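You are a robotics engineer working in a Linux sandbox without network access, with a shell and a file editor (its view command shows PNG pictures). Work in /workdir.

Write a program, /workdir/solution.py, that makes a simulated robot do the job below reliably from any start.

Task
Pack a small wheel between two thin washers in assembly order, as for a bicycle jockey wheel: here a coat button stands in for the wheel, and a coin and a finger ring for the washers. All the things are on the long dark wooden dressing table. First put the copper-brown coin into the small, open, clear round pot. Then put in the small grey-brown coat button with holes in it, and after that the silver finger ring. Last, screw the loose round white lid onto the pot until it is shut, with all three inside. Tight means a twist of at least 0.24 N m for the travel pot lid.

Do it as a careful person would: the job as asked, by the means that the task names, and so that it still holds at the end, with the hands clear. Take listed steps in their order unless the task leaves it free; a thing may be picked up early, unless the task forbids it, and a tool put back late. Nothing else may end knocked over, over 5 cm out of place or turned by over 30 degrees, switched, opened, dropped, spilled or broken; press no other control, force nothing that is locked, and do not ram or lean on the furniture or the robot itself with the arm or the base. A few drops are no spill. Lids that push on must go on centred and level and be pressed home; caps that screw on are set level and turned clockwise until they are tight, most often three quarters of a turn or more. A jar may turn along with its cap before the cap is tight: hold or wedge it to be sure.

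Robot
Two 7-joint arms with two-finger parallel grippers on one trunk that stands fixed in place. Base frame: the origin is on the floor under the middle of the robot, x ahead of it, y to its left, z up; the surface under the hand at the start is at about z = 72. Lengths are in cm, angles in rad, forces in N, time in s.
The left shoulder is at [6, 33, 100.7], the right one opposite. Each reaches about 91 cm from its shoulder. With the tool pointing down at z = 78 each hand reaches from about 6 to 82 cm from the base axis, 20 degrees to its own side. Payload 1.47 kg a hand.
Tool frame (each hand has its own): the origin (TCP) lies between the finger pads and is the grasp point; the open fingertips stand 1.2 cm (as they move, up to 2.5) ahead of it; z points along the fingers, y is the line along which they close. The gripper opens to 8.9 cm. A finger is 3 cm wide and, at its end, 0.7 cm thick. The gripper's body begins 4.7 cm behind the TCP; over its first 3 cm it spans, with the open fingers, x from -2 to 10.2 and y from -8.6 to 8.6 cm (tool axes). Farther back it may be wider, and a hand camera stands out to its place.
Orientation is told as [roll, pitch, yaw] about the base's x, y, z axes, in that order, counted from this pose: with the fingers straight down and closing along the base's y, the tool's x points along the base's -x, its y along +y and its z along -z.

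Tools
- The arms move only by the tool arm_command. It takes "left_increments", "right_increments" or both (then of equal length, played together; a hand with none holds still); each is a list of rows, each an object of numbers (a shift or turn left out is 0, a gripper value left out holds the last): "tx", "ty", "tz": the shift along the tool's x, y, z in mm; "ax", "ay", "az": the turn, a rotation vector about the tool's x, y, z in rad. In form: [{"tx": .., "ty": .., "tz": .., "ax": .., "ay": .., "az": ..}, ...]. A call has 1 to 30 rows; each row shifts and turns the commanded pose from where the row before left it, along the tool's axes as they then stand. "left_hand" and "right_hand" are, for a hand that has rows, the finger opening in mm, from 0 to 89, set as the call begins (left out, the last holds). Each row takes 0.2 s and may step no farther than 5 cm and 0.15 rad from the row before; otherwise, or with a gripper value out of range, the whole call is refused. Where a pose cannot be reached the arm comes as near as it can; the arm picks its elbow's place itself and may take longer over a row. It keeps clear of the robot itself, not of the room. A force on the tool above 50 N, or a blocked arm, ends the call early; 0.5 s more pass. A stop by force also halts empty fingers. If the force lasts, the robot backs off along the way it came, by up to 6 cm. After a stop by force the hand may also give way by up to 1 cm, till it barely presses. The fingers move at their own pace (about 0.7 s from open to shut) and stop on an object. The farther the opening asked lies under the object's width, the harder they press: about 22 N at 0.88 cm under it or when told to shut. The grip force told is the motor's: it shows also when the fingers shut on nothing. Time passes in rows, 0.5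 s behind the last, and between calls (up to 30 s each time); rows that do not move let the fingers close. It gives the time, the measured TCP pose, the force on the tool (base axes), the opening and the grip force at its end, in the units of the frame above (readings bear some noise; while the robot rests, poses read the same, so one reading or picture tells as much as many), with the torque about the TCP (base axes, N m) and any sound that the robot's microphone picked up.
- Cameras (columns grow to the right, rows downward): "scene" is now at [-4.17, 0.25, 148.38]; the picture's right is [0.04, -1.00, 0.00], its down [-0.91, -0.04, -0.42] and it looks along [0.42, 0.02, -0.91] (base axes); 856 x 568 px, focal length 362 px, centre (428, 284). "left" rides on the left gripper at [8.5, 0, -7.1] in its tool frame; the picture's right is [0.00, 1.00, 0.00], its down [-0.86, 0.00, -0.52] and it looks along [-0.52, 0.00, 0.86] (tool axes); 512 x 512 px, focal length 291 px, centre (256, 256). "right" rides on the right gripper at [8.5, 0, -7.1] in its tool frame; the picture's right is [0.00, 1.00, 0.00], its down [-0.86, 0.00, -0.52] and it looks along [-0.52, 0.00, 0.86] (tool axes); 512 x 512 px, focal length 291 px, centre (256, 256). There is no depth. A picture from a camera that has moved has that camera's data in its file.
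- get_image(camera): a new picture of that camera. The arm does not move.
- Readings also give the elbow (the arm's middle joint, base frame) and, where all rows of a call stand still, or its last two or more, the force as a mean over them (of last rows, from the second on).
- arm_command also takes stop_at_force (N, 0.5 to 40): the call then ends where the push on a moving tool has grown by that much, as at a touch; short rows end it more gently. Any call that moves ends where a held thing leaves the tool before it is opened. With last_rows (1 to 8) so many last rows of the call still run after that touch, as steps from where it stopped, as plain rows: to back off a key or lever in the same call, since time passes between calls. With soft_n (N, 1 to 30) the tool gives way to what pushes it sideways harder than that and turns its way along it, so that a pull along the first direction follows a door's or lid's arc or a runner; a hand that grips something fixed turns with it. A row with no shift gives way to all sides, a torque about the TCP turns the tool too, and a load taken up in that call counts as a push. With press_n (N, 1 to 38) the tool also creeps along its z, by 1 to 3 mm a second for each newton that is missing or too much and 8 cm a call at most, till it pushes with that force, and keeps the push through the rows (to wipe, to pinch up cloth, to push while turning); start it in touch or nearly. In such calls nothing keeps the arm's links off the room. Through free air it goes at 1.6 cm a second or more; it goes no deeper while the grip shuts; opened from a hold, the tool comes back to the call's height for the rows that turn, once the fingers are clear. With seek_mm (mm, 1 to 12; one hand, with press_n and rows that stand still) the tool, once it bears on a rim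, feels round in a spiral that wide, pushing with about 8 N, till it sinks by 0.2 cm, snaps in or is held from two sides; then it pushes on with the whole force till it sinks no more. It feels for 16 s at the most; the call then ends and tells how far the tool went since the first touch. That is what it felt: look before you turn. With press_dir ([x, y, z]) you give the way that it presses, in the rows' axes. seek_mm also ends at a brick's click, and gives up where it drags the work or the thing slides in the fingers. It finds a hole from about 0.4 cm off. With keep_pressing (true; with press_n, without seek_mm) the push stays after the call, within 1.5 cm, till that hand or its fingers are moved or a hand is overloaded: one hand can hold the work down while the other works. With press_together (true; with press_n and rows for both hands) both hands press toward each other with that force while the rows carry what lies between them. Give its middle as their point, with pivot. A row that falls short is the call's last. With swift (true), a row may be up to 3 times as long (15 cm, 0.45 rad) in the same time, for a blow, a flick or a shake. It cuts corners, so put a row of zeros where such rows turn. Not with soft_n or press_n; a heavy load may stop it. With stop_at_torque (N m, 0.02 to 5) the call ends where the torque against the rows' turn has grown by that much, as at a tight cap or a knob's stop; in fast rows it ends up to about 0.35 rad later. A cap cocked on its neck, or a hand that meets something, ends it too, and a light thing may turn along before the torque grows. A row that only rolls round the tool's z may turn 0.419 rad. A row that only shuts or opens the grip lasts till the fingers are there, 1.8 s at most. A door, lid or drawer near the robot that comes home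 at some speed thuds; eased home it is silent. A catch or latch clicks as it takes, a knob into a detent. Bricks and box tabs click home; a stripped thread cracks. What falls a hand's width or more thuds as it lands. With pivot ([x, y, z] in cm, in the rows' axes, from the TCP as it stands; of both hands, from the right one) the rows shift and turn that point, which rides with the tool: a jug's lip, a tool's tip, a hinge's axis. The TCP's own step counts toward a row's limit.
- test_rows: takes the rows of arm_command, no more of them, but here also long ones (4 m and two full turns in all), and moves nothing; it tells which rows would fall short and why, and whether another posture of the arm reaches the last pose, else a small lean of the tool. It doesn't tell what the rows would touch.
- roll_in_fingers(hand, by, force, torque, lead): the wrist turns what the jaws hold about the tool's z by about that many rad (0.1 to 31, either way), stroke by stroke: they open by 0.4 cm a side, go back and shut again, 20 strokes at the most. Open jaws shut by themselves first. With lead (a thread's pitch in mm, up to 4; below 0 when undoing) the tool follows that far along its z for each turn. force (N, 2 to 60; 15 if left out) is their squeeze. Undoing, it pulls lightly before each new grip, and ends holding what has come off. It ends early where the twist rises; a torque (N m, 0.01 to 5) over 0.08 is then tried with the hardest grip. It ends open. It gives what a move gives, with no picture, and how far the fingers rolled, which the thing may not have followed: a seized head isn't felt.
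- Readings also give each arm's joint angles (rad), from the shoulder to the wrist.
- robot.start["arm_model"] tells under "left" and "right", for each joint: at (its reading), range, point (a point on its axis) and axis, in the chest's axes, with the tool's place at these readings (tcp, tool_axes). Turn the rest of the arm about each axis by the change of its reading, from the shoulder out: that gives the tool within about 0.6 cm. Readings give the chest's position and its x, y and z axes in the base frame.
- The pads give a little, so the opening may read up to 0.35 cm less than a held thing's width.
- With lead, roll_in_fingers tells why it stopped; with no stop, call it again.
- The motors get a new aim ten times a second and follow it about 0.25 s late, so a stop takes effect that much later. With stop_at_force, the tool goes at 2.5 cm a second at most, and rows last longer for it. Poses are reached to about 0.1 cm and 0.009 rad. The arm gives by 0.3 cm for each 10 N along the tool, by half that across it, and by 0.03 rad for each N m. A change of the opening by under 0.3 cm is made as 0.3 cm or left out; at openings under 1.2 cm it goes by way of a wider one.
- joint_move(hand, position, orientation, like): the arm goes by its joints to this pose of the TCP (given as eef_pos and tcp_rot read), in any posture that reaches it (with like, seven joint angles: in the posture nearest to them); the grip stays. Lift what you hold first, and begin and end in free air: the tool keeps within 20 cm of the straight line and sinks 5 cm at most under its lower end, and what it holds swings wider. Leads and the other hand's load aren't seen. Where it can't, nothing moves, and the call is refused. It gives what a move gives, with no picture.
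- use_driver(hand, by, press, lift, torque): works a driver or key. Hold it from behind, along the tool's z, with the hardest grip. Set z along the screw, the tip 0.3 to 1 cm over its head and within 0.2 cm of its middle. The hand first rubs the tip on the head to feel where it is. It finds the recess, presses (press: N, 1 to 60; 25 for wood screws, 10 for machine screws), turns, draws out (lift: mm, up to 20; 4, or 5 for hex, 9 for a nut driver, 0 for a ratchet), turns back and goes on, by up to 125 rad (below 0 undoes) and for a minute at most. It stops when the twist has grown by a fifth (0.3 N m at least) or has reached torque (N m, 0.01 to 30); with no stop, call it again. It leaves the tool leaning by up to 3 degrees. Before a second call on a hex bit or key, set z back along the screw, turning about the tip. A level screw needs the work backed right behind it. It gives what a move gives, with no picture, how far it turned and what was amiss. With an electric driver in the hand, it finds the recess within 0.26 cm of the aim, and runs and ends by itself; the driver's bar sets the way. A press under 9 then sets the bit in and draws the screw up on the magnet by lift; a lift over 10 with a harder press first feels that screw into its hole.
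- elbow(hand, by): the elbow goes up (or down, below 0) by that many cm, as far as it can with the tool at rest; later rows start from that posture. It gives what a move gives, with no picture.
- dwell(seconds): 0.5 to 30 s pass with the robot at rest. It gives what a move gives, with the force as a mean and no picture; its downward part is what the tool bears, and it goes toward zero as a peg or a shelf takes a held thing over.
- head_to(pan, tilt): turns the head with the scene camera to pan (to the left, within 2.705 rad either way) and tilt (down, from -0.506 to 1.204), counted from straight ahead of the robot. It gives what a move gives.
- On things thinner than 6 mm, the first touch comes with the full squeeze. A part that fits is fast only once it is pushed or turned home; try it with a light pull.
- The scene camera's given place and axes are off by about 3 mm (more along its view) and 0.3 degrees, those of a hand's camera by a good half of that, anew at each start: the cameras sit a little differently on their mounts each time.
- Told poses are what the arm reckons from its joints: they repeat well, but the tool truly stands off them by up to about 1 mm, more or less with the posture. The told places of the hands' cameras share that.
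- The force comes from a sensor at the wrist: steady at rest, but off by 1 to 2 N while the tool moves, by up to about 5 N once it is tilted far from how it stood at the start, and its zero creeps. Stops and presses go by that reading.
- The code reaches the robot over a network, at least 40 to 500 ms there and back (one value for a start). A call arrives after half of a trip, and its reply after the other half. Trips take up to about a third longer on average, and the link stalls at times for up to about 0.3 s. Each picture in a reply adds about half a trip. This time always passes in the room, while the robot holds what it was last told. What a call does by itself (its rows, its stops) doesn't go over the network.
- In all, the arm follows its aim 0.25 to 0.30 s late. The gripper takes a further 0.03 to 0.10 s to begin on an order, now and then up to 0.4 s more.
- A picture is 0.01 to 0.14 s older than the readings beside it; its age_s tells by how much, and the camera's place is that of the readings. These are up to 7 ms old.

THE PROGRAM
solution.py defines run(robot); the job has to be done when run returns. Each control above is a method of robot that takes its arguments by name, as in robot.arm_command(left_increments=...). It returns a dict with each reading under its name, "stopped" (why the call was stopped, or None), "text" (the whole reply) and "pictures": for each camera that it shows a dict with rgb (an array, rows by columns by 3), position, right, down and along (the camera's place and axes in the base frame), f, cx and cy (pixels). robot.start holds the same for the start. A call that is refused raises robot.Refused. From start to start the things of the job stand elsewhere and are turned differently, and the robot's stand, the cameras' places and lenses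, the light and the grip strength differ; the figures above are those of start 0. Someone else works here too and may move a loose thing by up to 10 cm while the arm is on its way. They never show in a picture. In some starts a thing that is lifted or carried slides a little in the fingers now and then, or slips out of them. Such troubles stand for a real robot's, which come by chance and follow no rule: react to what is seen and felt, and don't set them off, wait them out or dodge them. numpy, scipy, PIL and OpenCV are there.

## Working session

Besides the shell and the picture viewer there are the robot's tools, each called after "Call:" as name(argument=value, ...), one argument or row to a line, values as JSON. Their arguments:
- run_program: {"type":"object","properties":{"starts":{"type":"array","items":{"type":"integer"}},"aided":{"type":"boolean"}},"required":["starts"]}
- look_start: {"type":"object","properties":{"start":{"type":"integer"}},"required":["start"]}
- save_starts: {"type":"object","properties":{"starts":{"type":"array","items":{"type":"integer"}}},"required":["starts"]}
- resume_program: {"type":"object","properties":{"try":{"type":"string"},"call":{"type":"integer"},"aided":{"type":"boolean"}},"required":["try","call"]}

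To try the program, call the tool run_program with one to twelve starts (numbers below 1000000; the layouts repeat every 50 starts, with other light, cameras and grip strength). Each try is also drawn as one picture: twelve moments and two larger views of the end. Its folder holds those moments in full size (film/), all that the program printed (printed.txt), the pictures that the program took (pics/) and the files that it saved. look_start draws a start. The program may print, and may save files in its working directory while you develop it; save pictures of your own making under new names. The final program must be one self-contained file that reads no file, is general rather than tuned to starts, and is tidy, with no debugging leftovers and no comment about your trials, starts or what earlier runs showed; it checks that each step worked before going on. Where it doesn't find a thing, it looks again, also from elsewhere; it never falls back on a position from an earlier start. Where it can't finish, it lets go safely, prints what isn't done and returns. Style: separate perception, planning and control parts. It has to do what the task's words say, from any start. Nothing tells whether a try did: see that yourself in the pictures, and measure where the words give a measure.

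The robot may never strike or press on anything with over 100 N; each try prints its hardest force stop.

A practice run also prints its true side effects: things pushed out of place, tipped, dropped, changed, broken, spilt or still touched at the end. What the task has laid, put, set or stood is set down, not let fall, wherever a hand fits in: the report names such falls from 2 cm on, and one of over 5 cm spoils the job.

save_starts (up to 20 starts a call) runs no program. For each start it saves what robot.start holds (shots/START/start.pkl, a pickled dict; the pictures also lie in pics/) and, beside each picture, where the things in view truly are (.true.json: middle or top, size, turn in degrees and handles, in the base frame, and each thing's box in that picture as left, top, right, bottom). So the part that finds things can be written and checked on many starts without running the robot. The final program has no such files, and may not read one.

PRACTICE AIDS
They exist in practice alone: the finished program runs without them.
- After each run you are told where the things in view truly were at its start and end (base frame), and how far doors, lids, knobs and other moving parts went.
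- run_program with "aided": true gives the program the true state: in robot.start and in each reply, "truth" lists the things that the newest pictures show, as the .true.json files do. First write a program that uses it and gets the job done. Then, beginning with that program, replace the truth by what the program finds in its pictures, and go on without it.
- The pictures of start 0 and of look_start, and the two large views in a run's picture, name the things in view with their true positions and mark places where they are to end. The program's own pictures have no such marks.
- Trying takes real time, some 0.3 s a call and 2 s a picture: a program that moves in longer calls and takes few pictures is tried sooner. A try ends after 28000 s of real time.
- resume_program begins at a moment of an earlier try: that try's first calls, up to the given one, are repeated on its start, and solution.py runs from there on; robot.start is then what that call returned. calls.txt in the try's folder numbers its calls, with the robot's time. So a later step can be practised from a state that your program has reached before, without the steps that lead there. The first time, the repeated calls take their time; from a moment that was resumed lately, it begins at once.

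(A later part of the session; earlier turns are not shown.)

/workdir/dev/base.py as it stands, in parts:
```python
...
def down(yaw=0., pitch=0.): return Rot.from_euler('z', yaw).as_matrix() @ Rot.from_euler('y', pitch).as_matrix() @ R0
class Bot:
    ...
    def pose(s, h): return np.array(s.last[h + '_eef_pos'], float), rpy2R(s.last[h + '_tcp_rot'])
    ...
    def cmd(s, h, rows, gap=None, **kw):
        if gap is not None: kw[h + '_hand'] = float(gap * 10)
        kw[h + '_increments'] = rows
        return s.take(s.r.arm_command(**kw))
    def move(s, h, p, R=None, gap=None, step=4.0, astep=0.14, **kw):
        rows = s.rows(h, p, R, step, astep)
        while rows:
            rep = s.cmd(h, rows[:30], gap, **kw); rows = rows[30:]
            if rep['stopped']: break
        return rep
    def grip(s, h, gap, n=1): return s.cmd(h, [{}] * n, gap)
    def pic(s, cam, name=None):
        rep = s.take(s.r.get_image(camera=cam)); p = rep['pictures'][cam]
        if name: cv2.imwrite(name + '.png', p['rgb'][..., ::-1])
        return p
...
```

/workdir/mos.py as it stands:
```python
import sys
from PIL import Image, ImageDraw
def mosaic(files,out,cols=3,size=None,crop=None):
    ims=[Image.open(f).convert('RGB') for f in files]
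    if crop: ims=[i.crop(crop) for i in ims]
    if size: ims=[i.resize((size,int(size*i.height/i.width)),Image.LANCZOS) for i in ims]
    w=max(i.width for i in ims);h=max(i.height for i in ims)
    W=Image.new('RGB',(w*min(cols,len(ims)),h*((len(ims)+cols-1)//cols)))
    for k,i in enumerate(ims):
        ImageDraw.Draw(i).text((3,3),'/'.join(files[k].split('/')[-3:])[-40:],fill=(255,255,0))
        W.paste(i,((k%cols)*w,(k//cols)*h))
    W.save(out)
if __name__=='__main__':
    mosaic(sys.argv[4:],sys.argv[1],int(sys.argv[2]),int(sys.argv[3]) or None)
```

Call:
run_program(
  starts=[9],
  aided=true,
)

```text
start 9: the program ran to its end; ended at 80 s after 52 calls; force stops 0; side effects: none; picture: runs/008_start9/film.png
truly, at the start (base frame, cm): coin middle [52.0, 18.0, 72.1], turned -90.0 degrees; travel pot middle [53.4, 4.6, 75.1], turned 143.0 degrees; coat button middle [48.3, -5.1, 72.2], turned -164.0 degrees; finger ring middle [52.0, -17.0, 72.1], turned -90.0 degrees; travel pot lid middle [60.0, -8.0, 72.7], turned -90.0 degrees; toner cap middle [73.8, -21.6, 84.4], turned -40.0 degrees; coral lip tint cap middle [75.0, -13.7, 80.4], turned -78.0 degrees; toner bottle middle [73.8, -21.6, 79.0], turned -40.0 degrees; sun cream tube middle [76.2, -18.1, 77.9], turned 105.0 degrees; eye cream jar lid middle [75.6, -26.3, 76.2], turned -90.0 degrees; coral lip tint middle [75.0, -13.7, 75.8], turned -78.0 degrees; violet perfume cap middle [79.0, -21.3, 78.8], turned -40.0 degrees; hair dryer middle [85.8, 29.3, 75.4], turned 90.0 degrees; eye cream jar middle [75.6, -26.3, 74.5], turned -90.0 degrees; serum cap middle [80.7, -14.3, 81.0], turned -160.0 degrees; sun cream tube cap middle [76.2, -18.1, 73.3], turned 105.0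 degrees
truly, at the end (base frame, cm): coin middle [52.2, 17.0, 72.1], turned -87.0 degrees; travel pot middle [53.5, 4.6, 75.1], turned 143.0 degrees; coat button middle [52.8, 4.7, 72.6], turned -166.0 degrees; finger ring middle [53.8, 4.6, 72.8], turned -89.0 degrees; powder brush middle [72.3, 3.3, 73.2], turned -32.0 degrees; travel pot lid middle [60.0, -8.0, 72.7], turned -90.0 degrees; hair brush middle [78.5, 3.0, 73.2], turned -86.0 degrees; coral lip tint middle [75.0, -13.7, 75.8], turned -78.0 degrees; top chest drawer middle [61.2, 8.9, 58.8], slid to 0.0 (shut 0.0, open 32.8); sun cream tube cap middle [76.2, -18.1, 73.3], turned 105.0 degrees; hair dryer middle [85.8, 29.3, 75.4], turned 90.0 degrees; hair mist bottle cap middle [87.4, -12.4, 83.1], turned -90.0 degrees; hair mist bottle button middle [87.4, -12.4, 83.6], slid to -0.0 (shut 0.0, open 0.5); hair mist bottle middle [87.4, -12.4, 77.3], turned -90.0 degrees; powder tub lid middle [86.4, -18.5, 76.4], turned -55.0 degrees; eye cream jar lid middle [75.6, -26.3, 76.2], turned -90.0 degrees
truly, parts that move: top chest drawer slides from 0 (shut) to 328 (open) mm: 0 at the start, 0 to 0 on the way, 0 at the end; hair dryer switch slides from 0 (shut) to 14 (open) mm: -0 at the start, -0 to -0 on the way, -0 at the end; middle chest drawer slides from 0 (shut) to 328 (open) mm: 0 at the start, 0 to 0 on the way, 0 at the end; hair mist bottle button slides from 0 (shut) to 5 (open) mm: -0 at the start, -0 to -0 on the way, -0 at the end
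02, -0.401, 0.002] F [0.0, -0.3, -0.1] M [0.03, -0.02, -0.02] gap 2.12 0.0 stop stopped in row 9 (right hand): the force on the tool changed by as much as was asked; the commanded pose now lies on the row's line, as far along as the tool got
grip t 40.7 right [52.4, -16.97, 74.88] [-0.002, -0.401, 0.002] F [0.2, -0.2, 0.2] M [0.02, -0.02, -0.02] gap 1.63 26.9 stop None
lift t 42.8 right [52.43, -17.07, 77.43] [0.009, -0.401, -0.01] F [0.1, 0.0, -0.7] M [-0.01, -0.03, -0.03] gap 1.63 28.2 stop None
{'name': 'finger ring', 'centre': [52.0, -17.0, 74.7], 'size': [1.6, 1.6, 0.2], 'yaw': -91.0, 'tilt': 0, 'foot_top_z': [74.5, 74.8]}
over t 50.6 right [53.81, 4.6, 81.95] [-0.004, -0.401, 0.005] F [0.2, -0.1, -0.5] M [0.01, -0.02, -0.02] gap 1.63 27.9 stop None
open t 52.9 right [53.8, 4.59, 81.95] [-0.004, -0.401, 0.005] F [0.0, 0.0, -0.3] M [-0.01, -0.03, -0.03] gap 1.96 0.0 stop None
9]
right joints allow a turn about the tool's z of: [6.109, -1.222]
chest position: [0.0, -0.01, 100.72]
chest axes: [[1.0, 0.0, 0.0], [0.0, 1.0, 0.0], [0.0, 0.0, 1.0]]
head pan, tilt: [-0.014, 0.953]
{'name': 'finger ring', 'centre': [53.7, 4.6, 72.8], 'size': [1.6, 1.6, 0.2], 'yaw': -89.0, 'tilt': 19, 'foot_top_z': [72.4, 73.2]} {'name': 'travel pot', 'centre': [53.4, 4.6, 75.1], 'size': [4.9, 4.9, 6.2], 'yaw': 143.0, 'tilt': 0, 'foot_top_z': [72.0, 78.2]}
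depth 2.4 t 59.8 right [53.43, 4.62, 80.67] [0.004, 0.004, -0.003] F [-0.1, -0.5, 0.5] M [0.05, 0.01, 0.0] gap 2.36 0.1 stop stopped in row 7 (right hand): the force on the tool changed by as much as was asked; the commanded pose now lies on the row's line, as far along as the tool got
depth 1.8 t 64.7 right [53.44, 4.62, 80.68] [0.003, 0.004, -0.007] F [0.4, -0.5, 0.4] M [0.03, 0.09, 0.0] gap 1.77 0.1 stop stopped in row 6 (right hand): the force on the tool changed by as much as was asked; the commanded pose now lies on the row's line, as far along as the tool got
depth 1.6 t 69.0 right [53.37, 4.68, 80.68] [0.003, 0.004, 0.002] F [0.1, -0.3, 0.0] M [0.01, 0.02, 0.0] gap 1.77 0.2 stop stopped in row 6 (right hand): the force on the tool changed by as much as was asked; the commanded pose now lies on the row's line, as far along as the tool got
depth 1.3 t 74.0 right [53.45, 4.63, 80.68] [0.003, 0.004, 0.002] F [0.3, -0.1, 0.1] M [-0.01, 0.05, 0.0] gap 1.24 0.1 stop stopped in row 7 (right hand): the force on the tool changed by as much as was asked; the commanded pose now lies on the row's line, as far along as the tool got
```

```bash
cd /workdir; D=$(ls -d runs/* | tail -1); grep -E "^(touch|grip|lift|over|open|depth|\{|sound|.*heard)" $D/printed.txt | cut -c1-170; cd $D; python3 ../../mos.py /tmp/m.png 4 400 *_held.png *_over.png ring_in.png top.png
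```

```text
touch t 6.4 left [52.43, 17.89, 74.87] [0.002, -0.401, 0.0] F [0.3, 0.0, 0.1] M [0.0, 0.04, 0.0] gap 3.08 0.0 stop stopped in row 8 (left hand): the force on the tool cha
grip t 7.8 left [52.49, 17.93, 75.02] [0.0, -0.403, 0.002] F [-0.1, -0.3, 4.3] M [-0.01, 0.03, 0.0] gap 0.0 21.6 stop None
lift t 8.9 left [52.35, 18.0, 75.98] [0.002, -0.401, 0.0] F [0.0, 0.2, 0.3] M [-0.03, -0.01, -0.02] gap 0.0 22.9 stop stopped in row 3 (left hand): the held thing left th
{'name': 'coin', 'centre': [52.2, 17.0, 72.1], 'size': [2.4, 2.4, 0.2], 'yaw': -87.0, 'tilt': 0, 'foot_top_z': [72.0, 72.2]}
touch t 18.9 right [48.66, -5.13, 74.86] [-0.005, -0.4, 0.004] F [0.3, -0.3, -0.1] M [0.03, 0.01, -0.01] gap 2.48 0.1 stop stopped in row 9 (right hand): the force on the
grip t 20.2 right [48.68, -5.13, 74.87] [-0.005, -0.4, 0.004] F [0.6, -0.3, -0.1] M [0.04, 0.04, -0.01] gap 1.72 28.4 stop None
lift t 22.3 right [48.63, -5.15, 77.43] [0.003, -0.399, 0.0] F [0.4, -0.1, -0.2] M [0.01, 0.03, -0.02] gap 1.72 27.9 stop None
{'name': 'coat button', 'centre': [48.3, -5.1, 74.7], 'size': [1.8, 1.8, 0.4], 'yaw': -164.0, 'tilt': 0, 'foot_top_z': [74.5, 74.9]}
over t 29.1 right [53.78, 4.61, 81.84] [0.005, -0.4, -0.002] F [0.2, -0.1, -0.2] M [0.01, -0.01, -0.02] gap 1.72 27.8 stop None
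open t 31.0 right [53.79, 4.6, 81.85] [0.005, -0.4, -0.002] F [0.0, -0.2, -0.1] M [0.02, -0.02, -0.01] gap 2.12 0.0 stop None
{'name': 'coat button', 'centre': [52.7, 4.7, 72.6], 'size': [1.8, 1.8, 0.4], 'yaw': -166.0, 'tilt': 0, 'foot_top_z': [72.4, 72.7]} {'name': 'travel pot', 'centre': [53.4
touch t 39.4 right [52.4, -16.97, 74.86] [-0.002, -0.401, 0.002] F [0.0, -0.3, -0.1] M [0.03, -0.02, -0.02] gap 2.12 0.0 stop stopped in row 9 (right hand): the force on 
grip t 40.7 right [52.4, -16.97, 74.88] [-0.002, -0.401, 0.002] F [0.2, -0.2, 0.2] M [0.02, -0.02, -0.02] gap 1.63 26.9 stop None
lift t 42.8 right [52.43, -17.07, 77.43] [0.009, -0.401, -0.01] F [0.1, 0.0, -0.7] M [-0.01, -0.03, -0.03] gap 1.63 28.2 stop None
{'name': 'finger ring', 'centre': [52.0, -17.0, 74.7], 'size': [1.6, 1.6, 0.2], 'yaw': -91.0, 'tilt': 0, 'foot_top_z': [74.5, 74.8]}
over t 50.6 right [53.81, 4.6, 81.95] [-0.004, -0.401, 0.005] F [0.2, -0.1, -0.5] M [0.01, -0.02, -0.02] gap 1.63 27.9 stop None
open t 52.9 right [53.8, 4.59, 81.95] [-0.004, -0.401, 0.005] F [0.0, 0.0, -0.3] M [-0.01, -0.03, -0.03] gap 1.96 0.0 stop None
{'name': 'finger ring', 'centre': [53.7, 4.6, 72.8], 'size': [1.6, 1.6, 0.2], 'yaw': -89.0, 'tilt': 19, 'foot_top_z': [72.4, 73.2]} {'name': 'travel pot', 'centre': [53.4
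depth 2.4 t 59.8 right [53.43, 4.62, 80.67] [0.004, 0.004, -0.003] F [-0.1, -0.5, 0.5] M [0.05, 0.01, 0.0] gap 2.36 0.1 stop stopped in row 7 (right hand): the force on t
depth 1.8 t 64.7 right [53.44, 4.62, 80.68] [0.003, 0.004, -0.007] F [0.4, -0.5, 0.4] M [0.03, 0.09, 0.0] gap 1.77 0.1 stop stopped in row 6 (right hand): the force on th
depth 1.6 t 69.0 right [53.37, 4.68, 80.68] [0.003, 0.004, 0.002] F [0.1, -0.3, 0.0] M [0.01, 0.02, 0.0] gap 1.77 0.2 stop stopped in row 6 (right hand): the force on the
depth 1.3 t 74.0 right [53.45, 4.63, 80.68] [0.003, 0.004, 0.002] F [0.3, -0.1, 0.1] M [-0.01, 0.05, 0.0] gap 1.24 0.1 stop stopped in row 7 (right hand): the force on th
```

View /tmp/m.png

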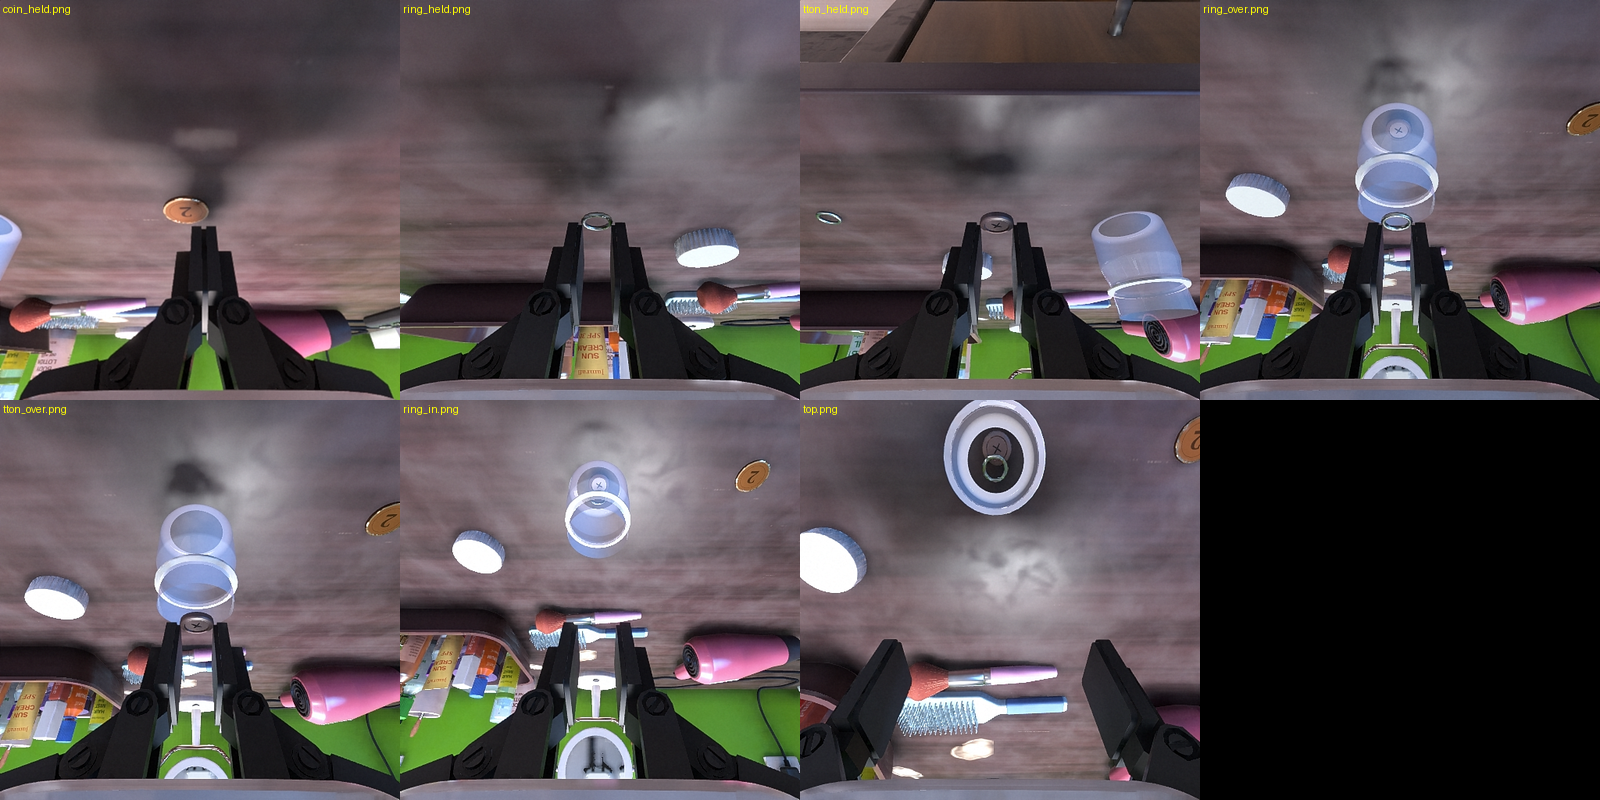

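```bash
cd /workdir
cat > dev/e6.py <<'E'
def run(robot):
    b = Bot(robot); L = b.last
    def settle(h, p, R):
        for i in range(2):
            if np.linalg.norm(b.pose(h)[0] - p) < 0.1: break
            b.move(h, p, R)
    for h, n, w, yaw in (('left', 'coin', 2.4, 2.3), ('right', 'finger ring', 1.6, -2.3)):
        c = np.array(b.truth[n]['centre'])
        b.move(h, [c[0], c[1], 95], down(yaw, 0.5), gap=w + 0.7)
        b.move(h, [c[0], c[1], 84], down(yaw, 0.5))
        b.pic(h, h)
        for pitch in (0.3, 0.55, 0.8):
          for asks in ((0,), (w - 0.12, 0), (w - 0.3,)):
            res = []
            for dx in (-0.2, 0, 0.2, 0.0):
                R = down(yaw, pitch)
                c = np.array(b.truth[n]['centre'])
                off = R @ np.array([-1.5, 0, 2.5]); fw = np.array([-np.cos(yaw), -np.sin(yaw), 0])
                p = np.array([c[0], c[1], 72.45]) - off + fw * dx
                b.move(h, p, R, gap=w + 0.7); settle(h, p, R)
                b.move(h, p - [0, 0, 1.0], R, step=0.1, stop_at_force=2); z0 = b.pose(h)[0][2]
                gs = []
                for g in asks: b.grip(h, g); gs.append((L[h + '_finger_gap'], L[h + '_grasp_force']))
                dz = L[h + '_eef_pos'][2] - z0
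                q = b.pose(h)[0]
                b.move(h, q + [0, 0, 0.8], R, step=0.4); t = b.truth[n]
                ok = t['centre'][2] > 72.4
                res.append(f"{'OK ' if ok else 'BAD'} dx{dx} dz{dz:.2f} {gs} t{t['tilt']}")
                if ok: b.move(h, q + [0, 0, 0.15], R, step=0.4)
                b.grip(h, w + 0.7)
            print(n[-4:], pitch, np.round(asks, 2), ' | '.join(res))
        b.move(h, [c[0], c[1], 90], R)
E
cat dev/base.py dev/e6.py > solution.py
```

```text
(no output)
```

Call:
run_program(
  starts=[18],
  aided=true,
)

```text
start 18: the program ran to its end; ended at 693 s after 463 calls; force stops 1, the hardest at 50 N; side effects: none; picture: runs/009_start18/film.png
truly, at the start (base frame, cm): coin middle [52.0, 18.0, 72.1], turned -90.0 degrees; travel pot middle [47.3, 1.3, 75.1], turned -176.0 degrees; coat button middle [48.9, -6.1, 72.2], turned -104.0 degrees; finger ring middle [51.0, -18.3, 72.1], turned 139.0 degrees; toner cap middle [73.8, -21.6, 84.4], turned -40.0 degrees; travel pot lid middle [60.0, -8.0, 72.7], turned -90.0 degrees; toner bottle middle [73.8, -21.6, 79.0], turned -40.0 degrees; coral lip tint cap middle [75.0, -13.7, 80.4], turned -78.0 degrees; sun cream tube middle [76.2, -18.1, 77.9], turned 105.0 degrees; eye cream jar lid middle [75.6, -26.3, 76.2], turned -90.0 degrees; coral lip tint middle [75.0, -13.7, 75.8], turned -78.0 degrees; violet perfume cap middle [79.0, -21.3, 78.8], turned -40.0 degrees
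truly, at the end (base frame, cm): coin middle [53.2, 18.5, 72.1], turned -81.0 degrees; travel pot middle [47.3, 1.3, 75.1], turned -176.0 degrees; coat button middle [48.9, -6.1, 72.2], turned -104.0 degrees; finger ring middle [53.5, -47.2, 72.1], turned 32.0 degrees; television power button middle [68.1, -58.0, 75.9], slid to -0.0 (shut 0.0, open 0.2); lip tint cap middle [48.3, -67.9, 80.3], turned -65.0 degrees; cotton pad box middle [64.2, -64.9, 77.5], turned -90.0 degrees; baby shoe middle [54.1, -71.2, 77.4]; cloudy pouch middle [75.0, -47.5, 72.6]; powder brush middle [72.3, 3.3, 73.2], turned -32.0 degrees; powder compact lid middle [76.3, -33.7, 73.9], turned to -0.0 degrees (shut 0.0, open 110.0); emery board middle [78.2, -38.9, 72.5], turned 0.0 degrees; powder compact middle [76.4, -33.7, 72.9], turned -90.0 degrees; travel pot lid middle [60.0, -8.0, 72.7], turned -90.0 degrees; baby shoe middle [53.2, -77.0, 77.4]; plastic basket middle [51.0, -76.7, 77.4], turned -103.0 degrees
truly, parts that move: top chest drawer slides from 0 (shut) to 328 (open) mm: 0 at the start, 0 to 0 on the way, 0 at the end; hair dryer switch slides from 0 (shut) to 14 (open) mm: -0 at the start, -0 to -0 on the way, -0 at the end; middle chest drawer slides from 0 (shut) to 328 (open) mm: 0 at the start, 0 to 0 on the way, 0 at the end; television power button slides from 0 (shut) to 2 (open) mm: -0 at the start, -0 to -0 on the way, -0 at the end; powder compact lid turns from 0 (shut) to 110 (open) degrees: -0 at the start, -0 to -0 on the way, -0 at the end
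 0.55 [2.28 0.  ] OK  dx-0.2 dz0.02 [(2.35, 2.6), (2.35, 24.5)] t0 | OK  dx0 dz0.03 [(2.4, 26.2), (2.4, 28.5)] t0 | OK  dx0.2 dz0.03 [(2.4, 18.7), (2.4, 26.2)] t0 | OK  dx0.0 dz0.03 [(2.4, 26.0), (2.4, 27.9)] t0
coin 0.55 [2.1] OK  dx-0.2 dz0.02 [(2.35, 17.8)] t0 | OK  dx0 dz0.02 [(2.4, 17.9)] t0 | OK  dx0.2 dz0.03 [(2.4, 17.5)] t1 | OK  dx0.0 dz0.00 [(2.4, 17.5)] t1
coin 0.8 [0] OK  dx-0.2 dz0.03 [(2.35, 27.8)] t0 | OK  dx0 dz0.03 [(2.4, 28.1)] t0 | OK  dx0.2 dz0.03 [(2.4, 27.9)] t0 | OK  dx0.0 dz0.02 [(2.4, 28.1)] t0
coin 0.8 [2.28 0.  ] OK  dx-0.2 dz0.03 [(2.4, 2.5), (2.4, 25.1)] t0 | OK  dx0 dz0.02 [(2.4, 26.9), (2.4, 27.7)] t1 | OK  dx0.2 dz0.03 [(2.4, 27.4), (2.4, 26.9)] t1 | OK  dx0.0 dz0.02 [(2.4, 27.0), (2.4, 27.0)] t0
coin 0.8 [2.1] OK  dx-0.2 dz0.03 [(2.4, 18.3)] t0 | OK  dx0 dz0.04 [(2.4, 18.4)] t0 | OK  dx0.2 dz0.03 [(2.4, 18.8)] t0 | OK  dx0.0 dz0.04 [(2.4, 18.5)] t0
ring 0.3 [0] BAD dx-0.2 dz0.13 [(0.0, 22.9)] t0 | BAD dx0 dz-0.01 [(0.0, 22.7)] t0 | BAD dx0.2 dz-0.01 [(0.0, 22.2)] t0 | BAD dx0.0 dz-0.01 [(0.0, 22.9)] t0
ring 0.3 [1.48 0.  ] BAD dx-0.2 dz0.12 [(1.51, 0.9), (0.0, 22.3)] t0 | BAD dx0 dz0.08 [(1.51, 0.5), (0.0, 21.8)] t0 | BAD dx0.2 dz0.00 [(1.51, 0.9), (0.0, 22.7)] t0 | BAD dx0.0 dz0.13 [(1.51, 0.7), (0.0, 14.4)] t0
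ring 0.3 [1.3] BAD dx-0.2 dz0.18 [(1.27, 0.5)] t0 | OK  dx0 dz0.03 [(1.51, 16.5)] t0 | OK  dx0.2 dz0.02 [(1.51, 17.3)] t0 | OK  dx0.0 dz-0.02 [(1.51, 18.0)] t0
ring 0.55 [0] OK  dx-0.2 dz0.00 [(1.51, 27.6)] t0 | OK  dx0 dz0.03 [(1.51, 28.1)] t1 | OK  dx0.2 dz0.00 [(1.51, 27.5)] t0 | OK  dx0.0 dz0.00 [(1.51, 28.2)] t0
ring 0.55 [1.48 0.  ] OK  dx-0.2 dz0.00 [(1.51, 0.3), (1.51, 27.6)] t0 | OK  dx0 dz0.00 [(1.51, 0.0), (1.51, 27.5)] t0 | OK  dx0.2 dz0.00 [(1.51, 0.0), (1.51, 26.7)] t1 | OK  dx0.0 dz0.01 [(1.51, 0.7), (1.51, 27.1)] t1
ring 0.55 [1.3] OK  dx-0.2 dz0.00 [(1.51, 18.0)] t0 | OK  dx0 dz0.00 [(1.51, 18.0)] t0 | OK  dx0.2 dz0.00 [(1.51, 16.6)] t0 | OK  dx0.0 dz0.00 [(1.51, 18.5)] t1
ring 0.8 [0] OK  dx-0.2 dz0.01 [(1.51, 28.4)] t0 | OK  dx0 dz0.00 [(1.51, 28.4)] t0 | OK  dx0.2 dz0.01 [(1.51, 27.7)] t0 | OK  dx0.0 dz0.00 [(1.51, 27.2)] t1
ring 0.8 [1.48 0.  ] BAD dx-0.2 dz0.00 [(1.51, 0.0), (0.0, 21.4)] t0 | OK  dx0 dz0.01 [(1.65, 16.1), (1.65, 28.0)] t1 | BAD dx0.2 dz-0.02 [(1.65, 16.2), (0.0, 22.6)] t0 | OK  dx0.0 dz0.00 [(1.51, 0.8), (1.51, 27.0)] t1
ring 0.8 [1.3] BAD dx-0.2 dz0.01 [(1.27, 0.1)] t0 | BAD dx0 dz-0.01 [(1.27, 0.8)] t0 | OK  dx0.2 dz0.01 [(1.57, 15.1)] t0 | OK  dx0.0 dz0.01 [(1.57, 17.8)] t1
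```

```bash
cd /workdir; D=$(ls -d runs/* | tail -1); cat $D/printed.txt | cut -c1-270 | head -9
```

```text
coin 0.3 [0] BAD dx-0.2 dz0.12 [(0.0, 22.3)] t0 | BAD dx0 dz0.15 [(0.0, 22.5)] t0 | OK  dx0.2 dz0.03 [(2.4, 28.5)] t1 | OK  dx0.0 dz0.02 [(2.4, 27.9)] t1
coin 0.3 [2.28 0.  ] OK  dx-0.2 dz0.03 [(2.4, 3.5), (2.4, 24.8)] t0 | OK  dx0 dz0.05 [(2.4, 16.7), (2.4, 27.9)] t0 | OK  dx0.2 dz0.03 [(2.4, 16.9), (2.4, 27.7)] t0 | OK  dx0.0 dz0.04 [(2.4, 3.7), (2.4, 25.5)] t0
coin 0.3 [2.1] OK  dx-0.2 dz0.04 [(2.4, 18.1)] t0 | OK  dx0 dz0.04 [(2.4, 17.9)] t0 | OK  dx0.2 dz0.04 [(2.4, 17.2)] t0 | OK  dx0.0 dz0.03 [(2.4, 17.3)] t0
coin 0.55 [0] OK  dx-0.2 dz0.03 [(2.35, 28.2)] t0 | OK  dx0 dz0.03 [(2.4, 27.8)] t1 | OK  dx0.2 dz0.03 [(2.4, 27.7)] t0 | OK  dx0.0 dz0.02 [(2.4, 28.2)] t0
coin 0.55 [2.28 0.  ] OK  dx-0.2 dz0.02 [(2.35, 2.6), (2.35, 24.5)] t0 | OK  dx0 dz0.03 [(2.4, 26.2), (2.4, 28.5)] t0 | OK  dx0.2 dz0.03 [(2.4, 18.7), (2.4, 26.2)] t0 | OK  dx0.0 dz0.03 [(2.4, 26.0), (2.4, 27.9)] t0
coin 0.55 [2.1] OK  dx-0.2 dz0.02 [(2.35, 17.8)] t0 | OK  dx0 dz0.02 [(2.4, 17.9)] t0 | OK  dx0.2 dz0.03 [(2.4, 17.5)] t1 | OK  dx0.0 dz0.00 [(2.4, 17.5)] t1
coin 0.8 [0] OK  dx-0.2 dz0.03 [(2.35, 27.8)] t0 | OK  dx0 dz0.03 [(2.4, 28.1)] t0 | OK  dx0.2 dz0.03 [(2.4, 27.9)] t0 | OK  dx0.0 dz0.02 [(2.4, 28.1)] t0
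coin 0.8 [2.28 0.  ] OK  dx-0.2 dz0.03 [(2.4, 2.5), (2.4, 25.1)] t0 | OK  dx0 dz0.02 [(2.4, 26.9), (2.4, 27.7)] t1 | OK  dx0.2 dz0.03 [(2.4, 27.4), (2.4, 26.9)] t1 | OK  dx0.0 dz0.02 [(2.4, 27.0), (2.4, 27.0)] t0
coin 0.8 [2.1] OK  dx-0.2 dz0.03 [(2.4, 18.3)] t0 | OK  dx0 dz0.04 [(2.4, 18.4)] t0 | OK  dx0.2 dz0.03 [(2.4, 18.8)] t0 | OK  dx0.0 dz0.04 [(2.4, 18.5)] t0
```

```bash
cd /workdir
cat > dev/e7.py <<'E'
def run(robot):
    b = Bot(robot); L = b.last
    rng = np.random.default_rng(int(robot.start['left_eef_pos'][0] * 100))
    h, n, w, yaw = 'right', 'finger ring', 1.6, -2.3
    c = np.array(b.truth[n]['centre'])
    b.move(h, [c[0], c[1], 95], down(yaw, 0.5), gap=w + 0.7)
    b.move(h, [c[0], c[1], 84], down(yaw, 0.5))
    b.pic(h, h)
    for k in range(40):
        pitch = rng.choice([0.45, 0.55, 0.65]); dx = rng.choice([-0.2, -0.1, 0, 0.1, 0.2, 0.3]); press = rng.choice([0, 0.12]); yaw = -2.3 + rng.uniform(-0.4, 0.4)
        R = down(yaw, pitch)
        c = np.array(b.truth[n]['centre']); ry = b.truth[n]['yaw']
        off = R @ np.array([-1.5, 0, 2.5]); fw = np.array([-np.cos(yaw), -np.sin(yaw), 0])
        p = np.array([c[0], c[1], 72.4]) - off + fw * dx
        b.move(h, p, R, gap=w + 0.7)
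        rows = b.rows(h, p - [0, 0, 0.8], R, 0.1)
        b.cmd(h, rows, stop_at_force=2)
        if press:
            d = R.T @ [0, 0, -press * 10]; b.cmd(h, [dict(tx=float(d[0]), ty=float(d[1]), tz=float(d[2]))])
        q, Rq = b.pose(h); e = q + Rq @ [-1.5, 0, 2.5] - c; f0 = L[h + '_contact_force'][2]
        b.grip(h, 1.3); g = (L[h + '_finger_gap'], L[h + '_grasp_force']); dz = L[h + '_eef_pos'][2] - q[2]
        b.move(h, q + [0, 0, 0.8], R, step=0.4); t = b.truth[n]
        ok = t['centre'][2] > 72.4
        print(f"{'OK ' if ok else 'BAD'} p{pitch} dx{e @ fw:+.2f} press{press} f{f0} rel{(ry - np.degrees(yaw)) % 45:.0f} dz{dz:.2f} {g} t{t['tilt']} moved {np.linalg.norm(np.array(t['centre'][:2]) - c[:2]):.1f}")
        if ok: b.move(h, q + [0, 0, 0.15], R, step=0.4)
        b.grip(h, w + 0.7)
E
cat dev/base.py dev/e7.py > solution.py
```

```text
(no output)
```

Call:
run_program(
  starts=[3,14],
  aided=true,
)

```text
start 3: the program ran to its end; ended at 382 s after 247 calls; force stops 1, the hardest at 50 N; side effects: none; picture: runs/010_start3/film.png
truly, at the start (base frame, cm): coin middle [51.2, 18.8, 72.1], turned 21.0 degrees; travel pot middle [65.0, 9.7, 75.1], turned -92.0 degrees; coat button middle [54.5, -4.8, 72.2], turned 35.0 degrees; finger ring middle [52.0, -17.0, 72.1], turned -90.0 degrees; toner cap middle [73.8, -21.6, 84.4], turned -40.0 degrees; travel pot lid middle [60.0, -8.0, 72.7], turned -90.0 degrees; coral lip tint cap middle [75.0, -13.7, 80.4], turned -78.0 degrees; toner bottle middle [73.8, -21.6, 79.0], turned -40.0 degrees; sun cream tube middle [76.2, -18.1, 77.9], turned 105.0 degrees
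truly, at the end (base frame, cm): coin middle [51.2, 18.8, 72.1], turned 21.0 degrees; travel pot middle [65.0, 9.7, 75.1], turned -92.0 degrees; coat button middle [54.5, -4.8, 72.2], turned 35.0 degrees; finger ring middle [51.9, -19.3, 72.1], turned 45.0 degrees; travel pot lid middle [60.0, -8.0, 72.7], turned -90.0 degrees; toner bottle middle [73.8, -21.6, 79.0], turned -40.0 degrees; coral lip tint middle [75.0, -13.7, 75.8], turned -78.0 degrees; toner cap middle [73.8, -21.6, 84.4], turned -40.0 degrees; coral lip tint cap middle [75.0, -13.7, 80.4], turned -78.0 degrees; sun cream tube middle [76.2, -18.1, 77.9], turned 105.0 degrees; sun cream tube cap middle [76.2, -18.1, 73.3], turned 105.0 degrees; eye cream jar lid middle [75.6, -26.3, 76.2], turned -90.0 degrees; eye cream jar middle [75.6, -26.3, 74.5], turned -90.0 degrees; violet perfume middle [79.0, -21.3, 75.9], turned -40.0 degrees; violet perfume cap middle [79.0, -21.3, 78.8], turned -40.0 degrees; powder compact lid middle [76.3, -33.7, 73.9], turned to -0.0 degrees (shut 0.0, open 110.0)
truly, parts that move: powder compact lid turns from 0 (shut) to 110 (open) degrees: -0 at the start, -0 to -0 on the way, -0 at the end
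6) t0 moved 0.0
OK  p0.65 dx+0.12 press0.12 f3.0 rel35 dz0.01 (1.56, 16.8) t0 moved 0.1
BAD p0.45 dx+0.36 press0.12 f2.9 rel19 dz0.00 (1.27, 0.6) t0 moved 0.4
OK  p0.45 dx+0.16 press0.12 f2.9 rel42 dz0.00 (1.33, 0.6) t0 moved 0.4
BAD p0.55 dx+0.05 press0.0 f0.0 rel7 dz0.10 (1.27, 0.1) t0 moved 0.9
OK  p0.65 dx+0.18 press0.0 f0.7 rel37 dz0.01 (1.56, 16.2) t0 moved 0.0
OK  p0.45 dx+0.31 press0.12 f3.1 rel25 dz0.01 (1.51, 16.4) t0 moved 0.1
OK  p0.65 dx+0.29 press0.12 f3.1 rel17 dz-0.01 (1.51, 18.5) t0 moved 0.1
BAD p0.55 dx-0.20 press0.0 f0.5 rel6 dz-0.01 (1.33, 0.0) t0 moved 0.7
BAD p0.55 dx+0.22 press0.0 f0.5 rel4 dz0.00 (1.33, 0.1) t0 moved 0.3
OK  p0.45 dx-0.07 press0.12 f2.9 rel21 dz0.00 (1.51, 18.4) t0 moved 0.1
OK  p0.45 dx-0.12 press0.0 f0.6 rel12 dz0.05 (1.51, 16.3) t1 moved 0.1
BAD p0.45 dx-0.08 press0.12 f3.0 rel42 dz0.21 (1.27, 0.1) t0 moved 0.2
BAD p0.65 dx-0.10 press0.12 f2.8 rel3 dz0.02 (1.27, 0.1) t0 moved 0.7
OK  p0.45 dx+0.01 press0.0 f0.5 rel0 dz0.04 (1.64, 17.1) t0 moved 0.0
OK  p0.65 dx+0.17 press0.0 f0.3 rel23 dz0.01 (1.51, 18.6) t1 moved 0.1
OK  p0.65 dx+0.30 press0.0 f0.4 rel17 dz0.00 (1.51, 18.4) t1 moved 0.0
BAD p0.45 dx+0.23 press0.0 f0.4 rel13 dz0.00 (1.27, 0.7) t0 moved 1.1
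BAD p0.65 dx-0.21 press0.0 f0.6 rel42 dz0.01 (1.25, 0.1) t0 moved 0.6
OK  p0.45 dx-0.02 press0.0 f0.1 rel14 dz0.07 (1.51, 15.7) t1 moved 0.1
BAD p0.65 dx-0.10 press0.0 f0.6 rel2 dz0.00 (1.27, 0.1) t0 moved 0.5
OK  p0.55 dx+0.16 press0.12 f2.6 rel27 dz0.00 (1.51, 18.4) t0 moved 0.1
OK  p0.65 dx-0.03 press0.12 f2.7 rel29 dz0.00 (1.51, 17.7) t0 moved 0.1
OK  p0.55 dx-0.15 press0.12 f2.5 rel34 dz0.00 (1.56, 16.0) t0 moved 0.1
OK  p0.55 dx+0.04 press0.12 f2.8 rel19 dz0.00 (1.51, 18.5) t0 moved 0.0
OK  p0.65 dx+0.22 press0.12 f3.0 rel26 dz0.01 (1.51, 18.2) t0 moved 0.1
BAD p0.45 dx-0.03 press0.0 f0.6 rel11 dz0.07 (1.51, 16.5) t0 moved 0.7
OK  p0.65 dx-0.21 press0.0 f0.7 rel33 dz0.00 (1.51, 18.2) t0 moved 0.0
BAD p0.55 dx+0.30 press0.0 f0.1 rel32 dz0.00 (1.33, 0.0) t0 moved 1.1
OK  p0.55 dx+0.03 press0.12 f2.6 rel25 dz0.00 (1.51, 18.2) t0 moved 0.0
OK  p0.65 dx+0.13 press0.12 f2.8 rel10 dz0.00 (1.56, 16.4) t0 moved 0.1
OK  p0.45 dx+0.17 press0.12 f2.7 rel21 dz0.01 (1.51, 16.5) t0 moved 0.0
OK  p0.55 dx-0.04 press0.12 f2.7 rel15 dz0.00 (1.51, 17.0) t0 moved 0.1
BAD p0.55 dx+0.18 press0.12 f2.8 rel3 dz0.00 (1.35, 0.3) t0 moved 0.4
OK  p0.65 dx-0.15 press0.0 f0.6 rel12 dz0.01 (1.51, 17.7) t0 moved 0.0
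BAD p0.45 dx+0.02 press0.0 f0.2 rel6 dz0.24 (1.27, 0.0) t0 moved 0.2

start 14: the program ran to its end; ended at 335 s after 234 calls; force stops 1, the hardest at 50 N; side effects: finger ring on the floor; picture: runs/010_start14/film.png
truly, at the start (base frame, cm): coin middle [48.7, 18.6, 72.1], turned 110.0 degrees; travel pot middle [57.2, 12.1, 75.1], turned 12.0 degrees; coat button middle [47.5, -3.2, 72.2], turned -25.0 degrees; finger ring middle [47.0, -17.0, 72.1], turned -90.0 degrees; toner cap middle [68.8, -21.6, 84.4], turned -40.0 degrees; travel pot lid middle [55.0, -8.0, 72.7], turned -90.0 degrees; coral lip tint cap middle [70.0, -13.7, 80.4], turned -78.0 degrees; toner bottle middle [68.8, -21.6, 79.0], turned -40.0 degrees; sun cream tube middle [71.2, -18.1, 77.9], turned 105.0 degrees; coral lip tint middle [70.0, -13.7, 75.8], turned -78.0 degrees; serum cap middle [75.7, -14.3, 81.0], turned -160.0 degrees; violet perfume cap middle [74.0, -21.3, 78.8], turned -40.0 degrees; powder brush middle [67.3, 3.3, 73.2], turned -32.0 degrees; eye cream jar lid middle [70.6, -26.3, 76.2], turned -90.0 degrees; baby oil cap middle [77.4, -26.7, 83.7], turned -82.0 degrees; sun cream tube cap middle [71.2, -18.1, 73.3], turned 105.0 degrees
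truly, at the end (base frame, cm): coin middle [48.7, 18.6, 72.1], turned 110.0 degrees; travel pot middle [57.2, 12.1, 75.1], turned 12.0 degrees; coat button middle [47.5, -3.2, 72.2], turned -25.0 degrees; cloudy pouch middle [70.0, -47.5, 72.6]; emery board middle [73.2, -38.9, 72.5], turned 0.0 degrees; powder compact lid middle [71.3, -33.7, 73.9], turned to -0.0 degrees (shut 0.0, open 110.0); powder compact middle [71.4, -33.7, 72.9], turned -90.0 degrees; cotton pad box middle [59.2, -64.9, 77.5], turned -90.0 degrees; eye cream jar lid middle [70.6, -26.3, 76.2], turned -90.0 degrees; eye cream jar middle [70.6, -26.3, 74.5], turned -90.0 degrees; clay mask sachet middle [77.2, -34.0, 72.8]; toner bottle middle [68.8, -21.6, 79.0], turned -40.0 degrees; paper tissue middle [83.5, -47.2, 72.1], its own corners [[78.8, -43.8, 72.0], [78.2, -49.8, 72.0], [88.2, -50.6, 72.0], [88.7, -44.7, 72.0]], 100% lying open; baby oil bottle middle [77.4, -26.7, 78.5], turned -82.0 degrees; cosmetics tray middle [76.2, -25.5, 74.6], turned -90.0 degrees; toner cap middle [68.8, -21.6, 84.4], turned -40.0 degrees
truly, parts that move: powder compact lid turns from 0 (shut) to 110 (open) degrees: -0 at the start, -0 to -0 on the way, -0 at the end; television power button slides from 0 (shut) to 2 (open) mm: -0 at the start, -0 to -0 on the way, -0 at the end
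4
OK  p0.55 dx-0.18 press0.0 f0.0 rel22 dz0.00 (1.54, 16.4) t0 moved 0.0
OK  p0.65 dx+0.08 press0.0 f0.4 rel18 dz0.01 (1.54, 18.1) t0 moved 0.0
BAD p0.55 dx+0.16 press0.12 f3.2 rel2 dz0.00 (1.31, 0.1) t0 moved 0.4
OK  p0.55 dx+0.25 press0.0 f0.3 rel21 dz0.00 (1.54, 18.1) t1 moved 0.1
BAD p0.55 dx+0.02 press0.0 f0.2 rel3 dz0.22 (1.25, 0.2) t0 moved 0.4
OK  p0.55 dx+0.15 press0.12 f2.7 rel9 dz-0.01 (1.57, 16.1) t0 moved 0.0
OK  p0.65 dx+0.18 press0.0 f0.5 rel32 dz0.00 (1.57, 18.0) t0 moved 0.0
BAD p0.45 dx-0.25 press0.0 f0.3 rel6 dz0.18 (1.31, 0.2) t0 moved 0.4
OK  p0.45 dx+0.00 press0.0 f0.5 rel41 dz0.04 (1.54, 17.4) t0 moved 0.1
OK  p0.65 dx+0.11 press0.0 f0.1 rel15 dz0.05 (1.54, 16.3) t2 moved 0.0
OK  p0.65 dx+0.23 press0.0 f0.4 rel20 dz0.00 (1.54, 18.4) t1 moved 0.1
OK  p0.55 dx+0.15 press0.0 f1.0 rel26 dz0.01 (1.54, 18.7) t0 moved 0.1
OK  p0.65 dx+0.00 press0.12 f2.9 rel40 dz0.00 (1.54, 16.0) t1 moved 0.1
BAD p0.45 dx+0.32 press0.0 f0.4 rel32 dz-0.03 (1.28, 0.1) t0 moved 1.7
OK  p0.55 dx-0.17 press0.12 f3.2 rel14 dz0.01 (1.54, 17.8) t0 moved 0.2
OK  p0.45 dx+0.37 press0.0 f0.2 rel44 dz0.00 (1.34, 0.6) t0 moved 0.1
BAD p0.45 dx+0.09 press0.12 f3.2 rel2 dz0.00 (1.28, 1.2) t0 moved 1.6
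OK  p0.55 dx-0.02 press0.0 f0.6 rel5 dz0.02 (1.54, 15.3) t0 moved 0.1
OK  p0.65 dx+0.21 press0.12 f3.1 rel23 dz0.00 (1.54, 18.8) t1 moved 0.0
OK  p0.65 dx-0.12 press0.12 f2.3 rel15 dz0.00 (1.54, 16.9) t0 moved 0.1
BAD p0.45 dx-0.14 press0.12 f3.6 rel39 dz0.08 (1.31, 0.1) t0 moved 0.4
BAD p0.55 dx+0.16 press0.0 f1.0 rel7 dz0.04 (1.57, 15.2) t0 moved 3.5
OK  p0.55 dx-0.18 press0.12 f2.7 rel11 dz0.00 (1.54, 16.1) t0 moved 0.1
BAD p0.65 dx+0.29 press0.0 f0.8 rel15 dz0.02 (1.25, 0.1) t180 moved 23.2
BAD p0.65 dx-0.05 press0.0 f0.5 rel29 dz0.00 (1.25, 0.1) t180 moved 0.0
BAD p0.45 dx-0.25 press0.0 f0.9 rel2 dz0.00 (1.25, 0.0) t180 moved 0.0
BAD p0.55 dx-0.11 press0.0 f0.6 rel29 dz0.00 (1.25, 0.1) t180 moved 0.0
BAD p0.55 dx+0.27 press0.0 f0.6 rel42 dz-0.01 (1.25, 0.0) t180 moved 0.0
BAD p0.45 dx+0.11 press0.0 f0.8 rel25 dz-0.01 (1.25, 0.0) t180 moved 0.0
BAD p0.45 dx-0.17 press0.0 f0.7 rel18 dz0.00 (1.25, 0.0) t180 moved 0.0
BAD p0.55 dx-0.02 press0.0 f0.6 rel30 dz0.00 (1.25, 0.0) t180 moved 0.0
BAD p0.45 dx+0.35 press0.0 f0.2 rel31 dz0.00 (1.25, 0.0) t180 moved 0.0
BAD p0.45 dx-0.05 press0.12 f2.9 rel14 dz0.00 (1.28, 0.2) t180 moved 0.0
BAD p0.45 dx+0.33 press0.12 f2.6 rel15 dz0.00 (1.28, 1.2) t180 moved 0.0
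BAD p0.45 dx+0.26 press0.0 f0.8 rel17 dz0.00 (1.28, 0.1) t180 moved 0.0
```

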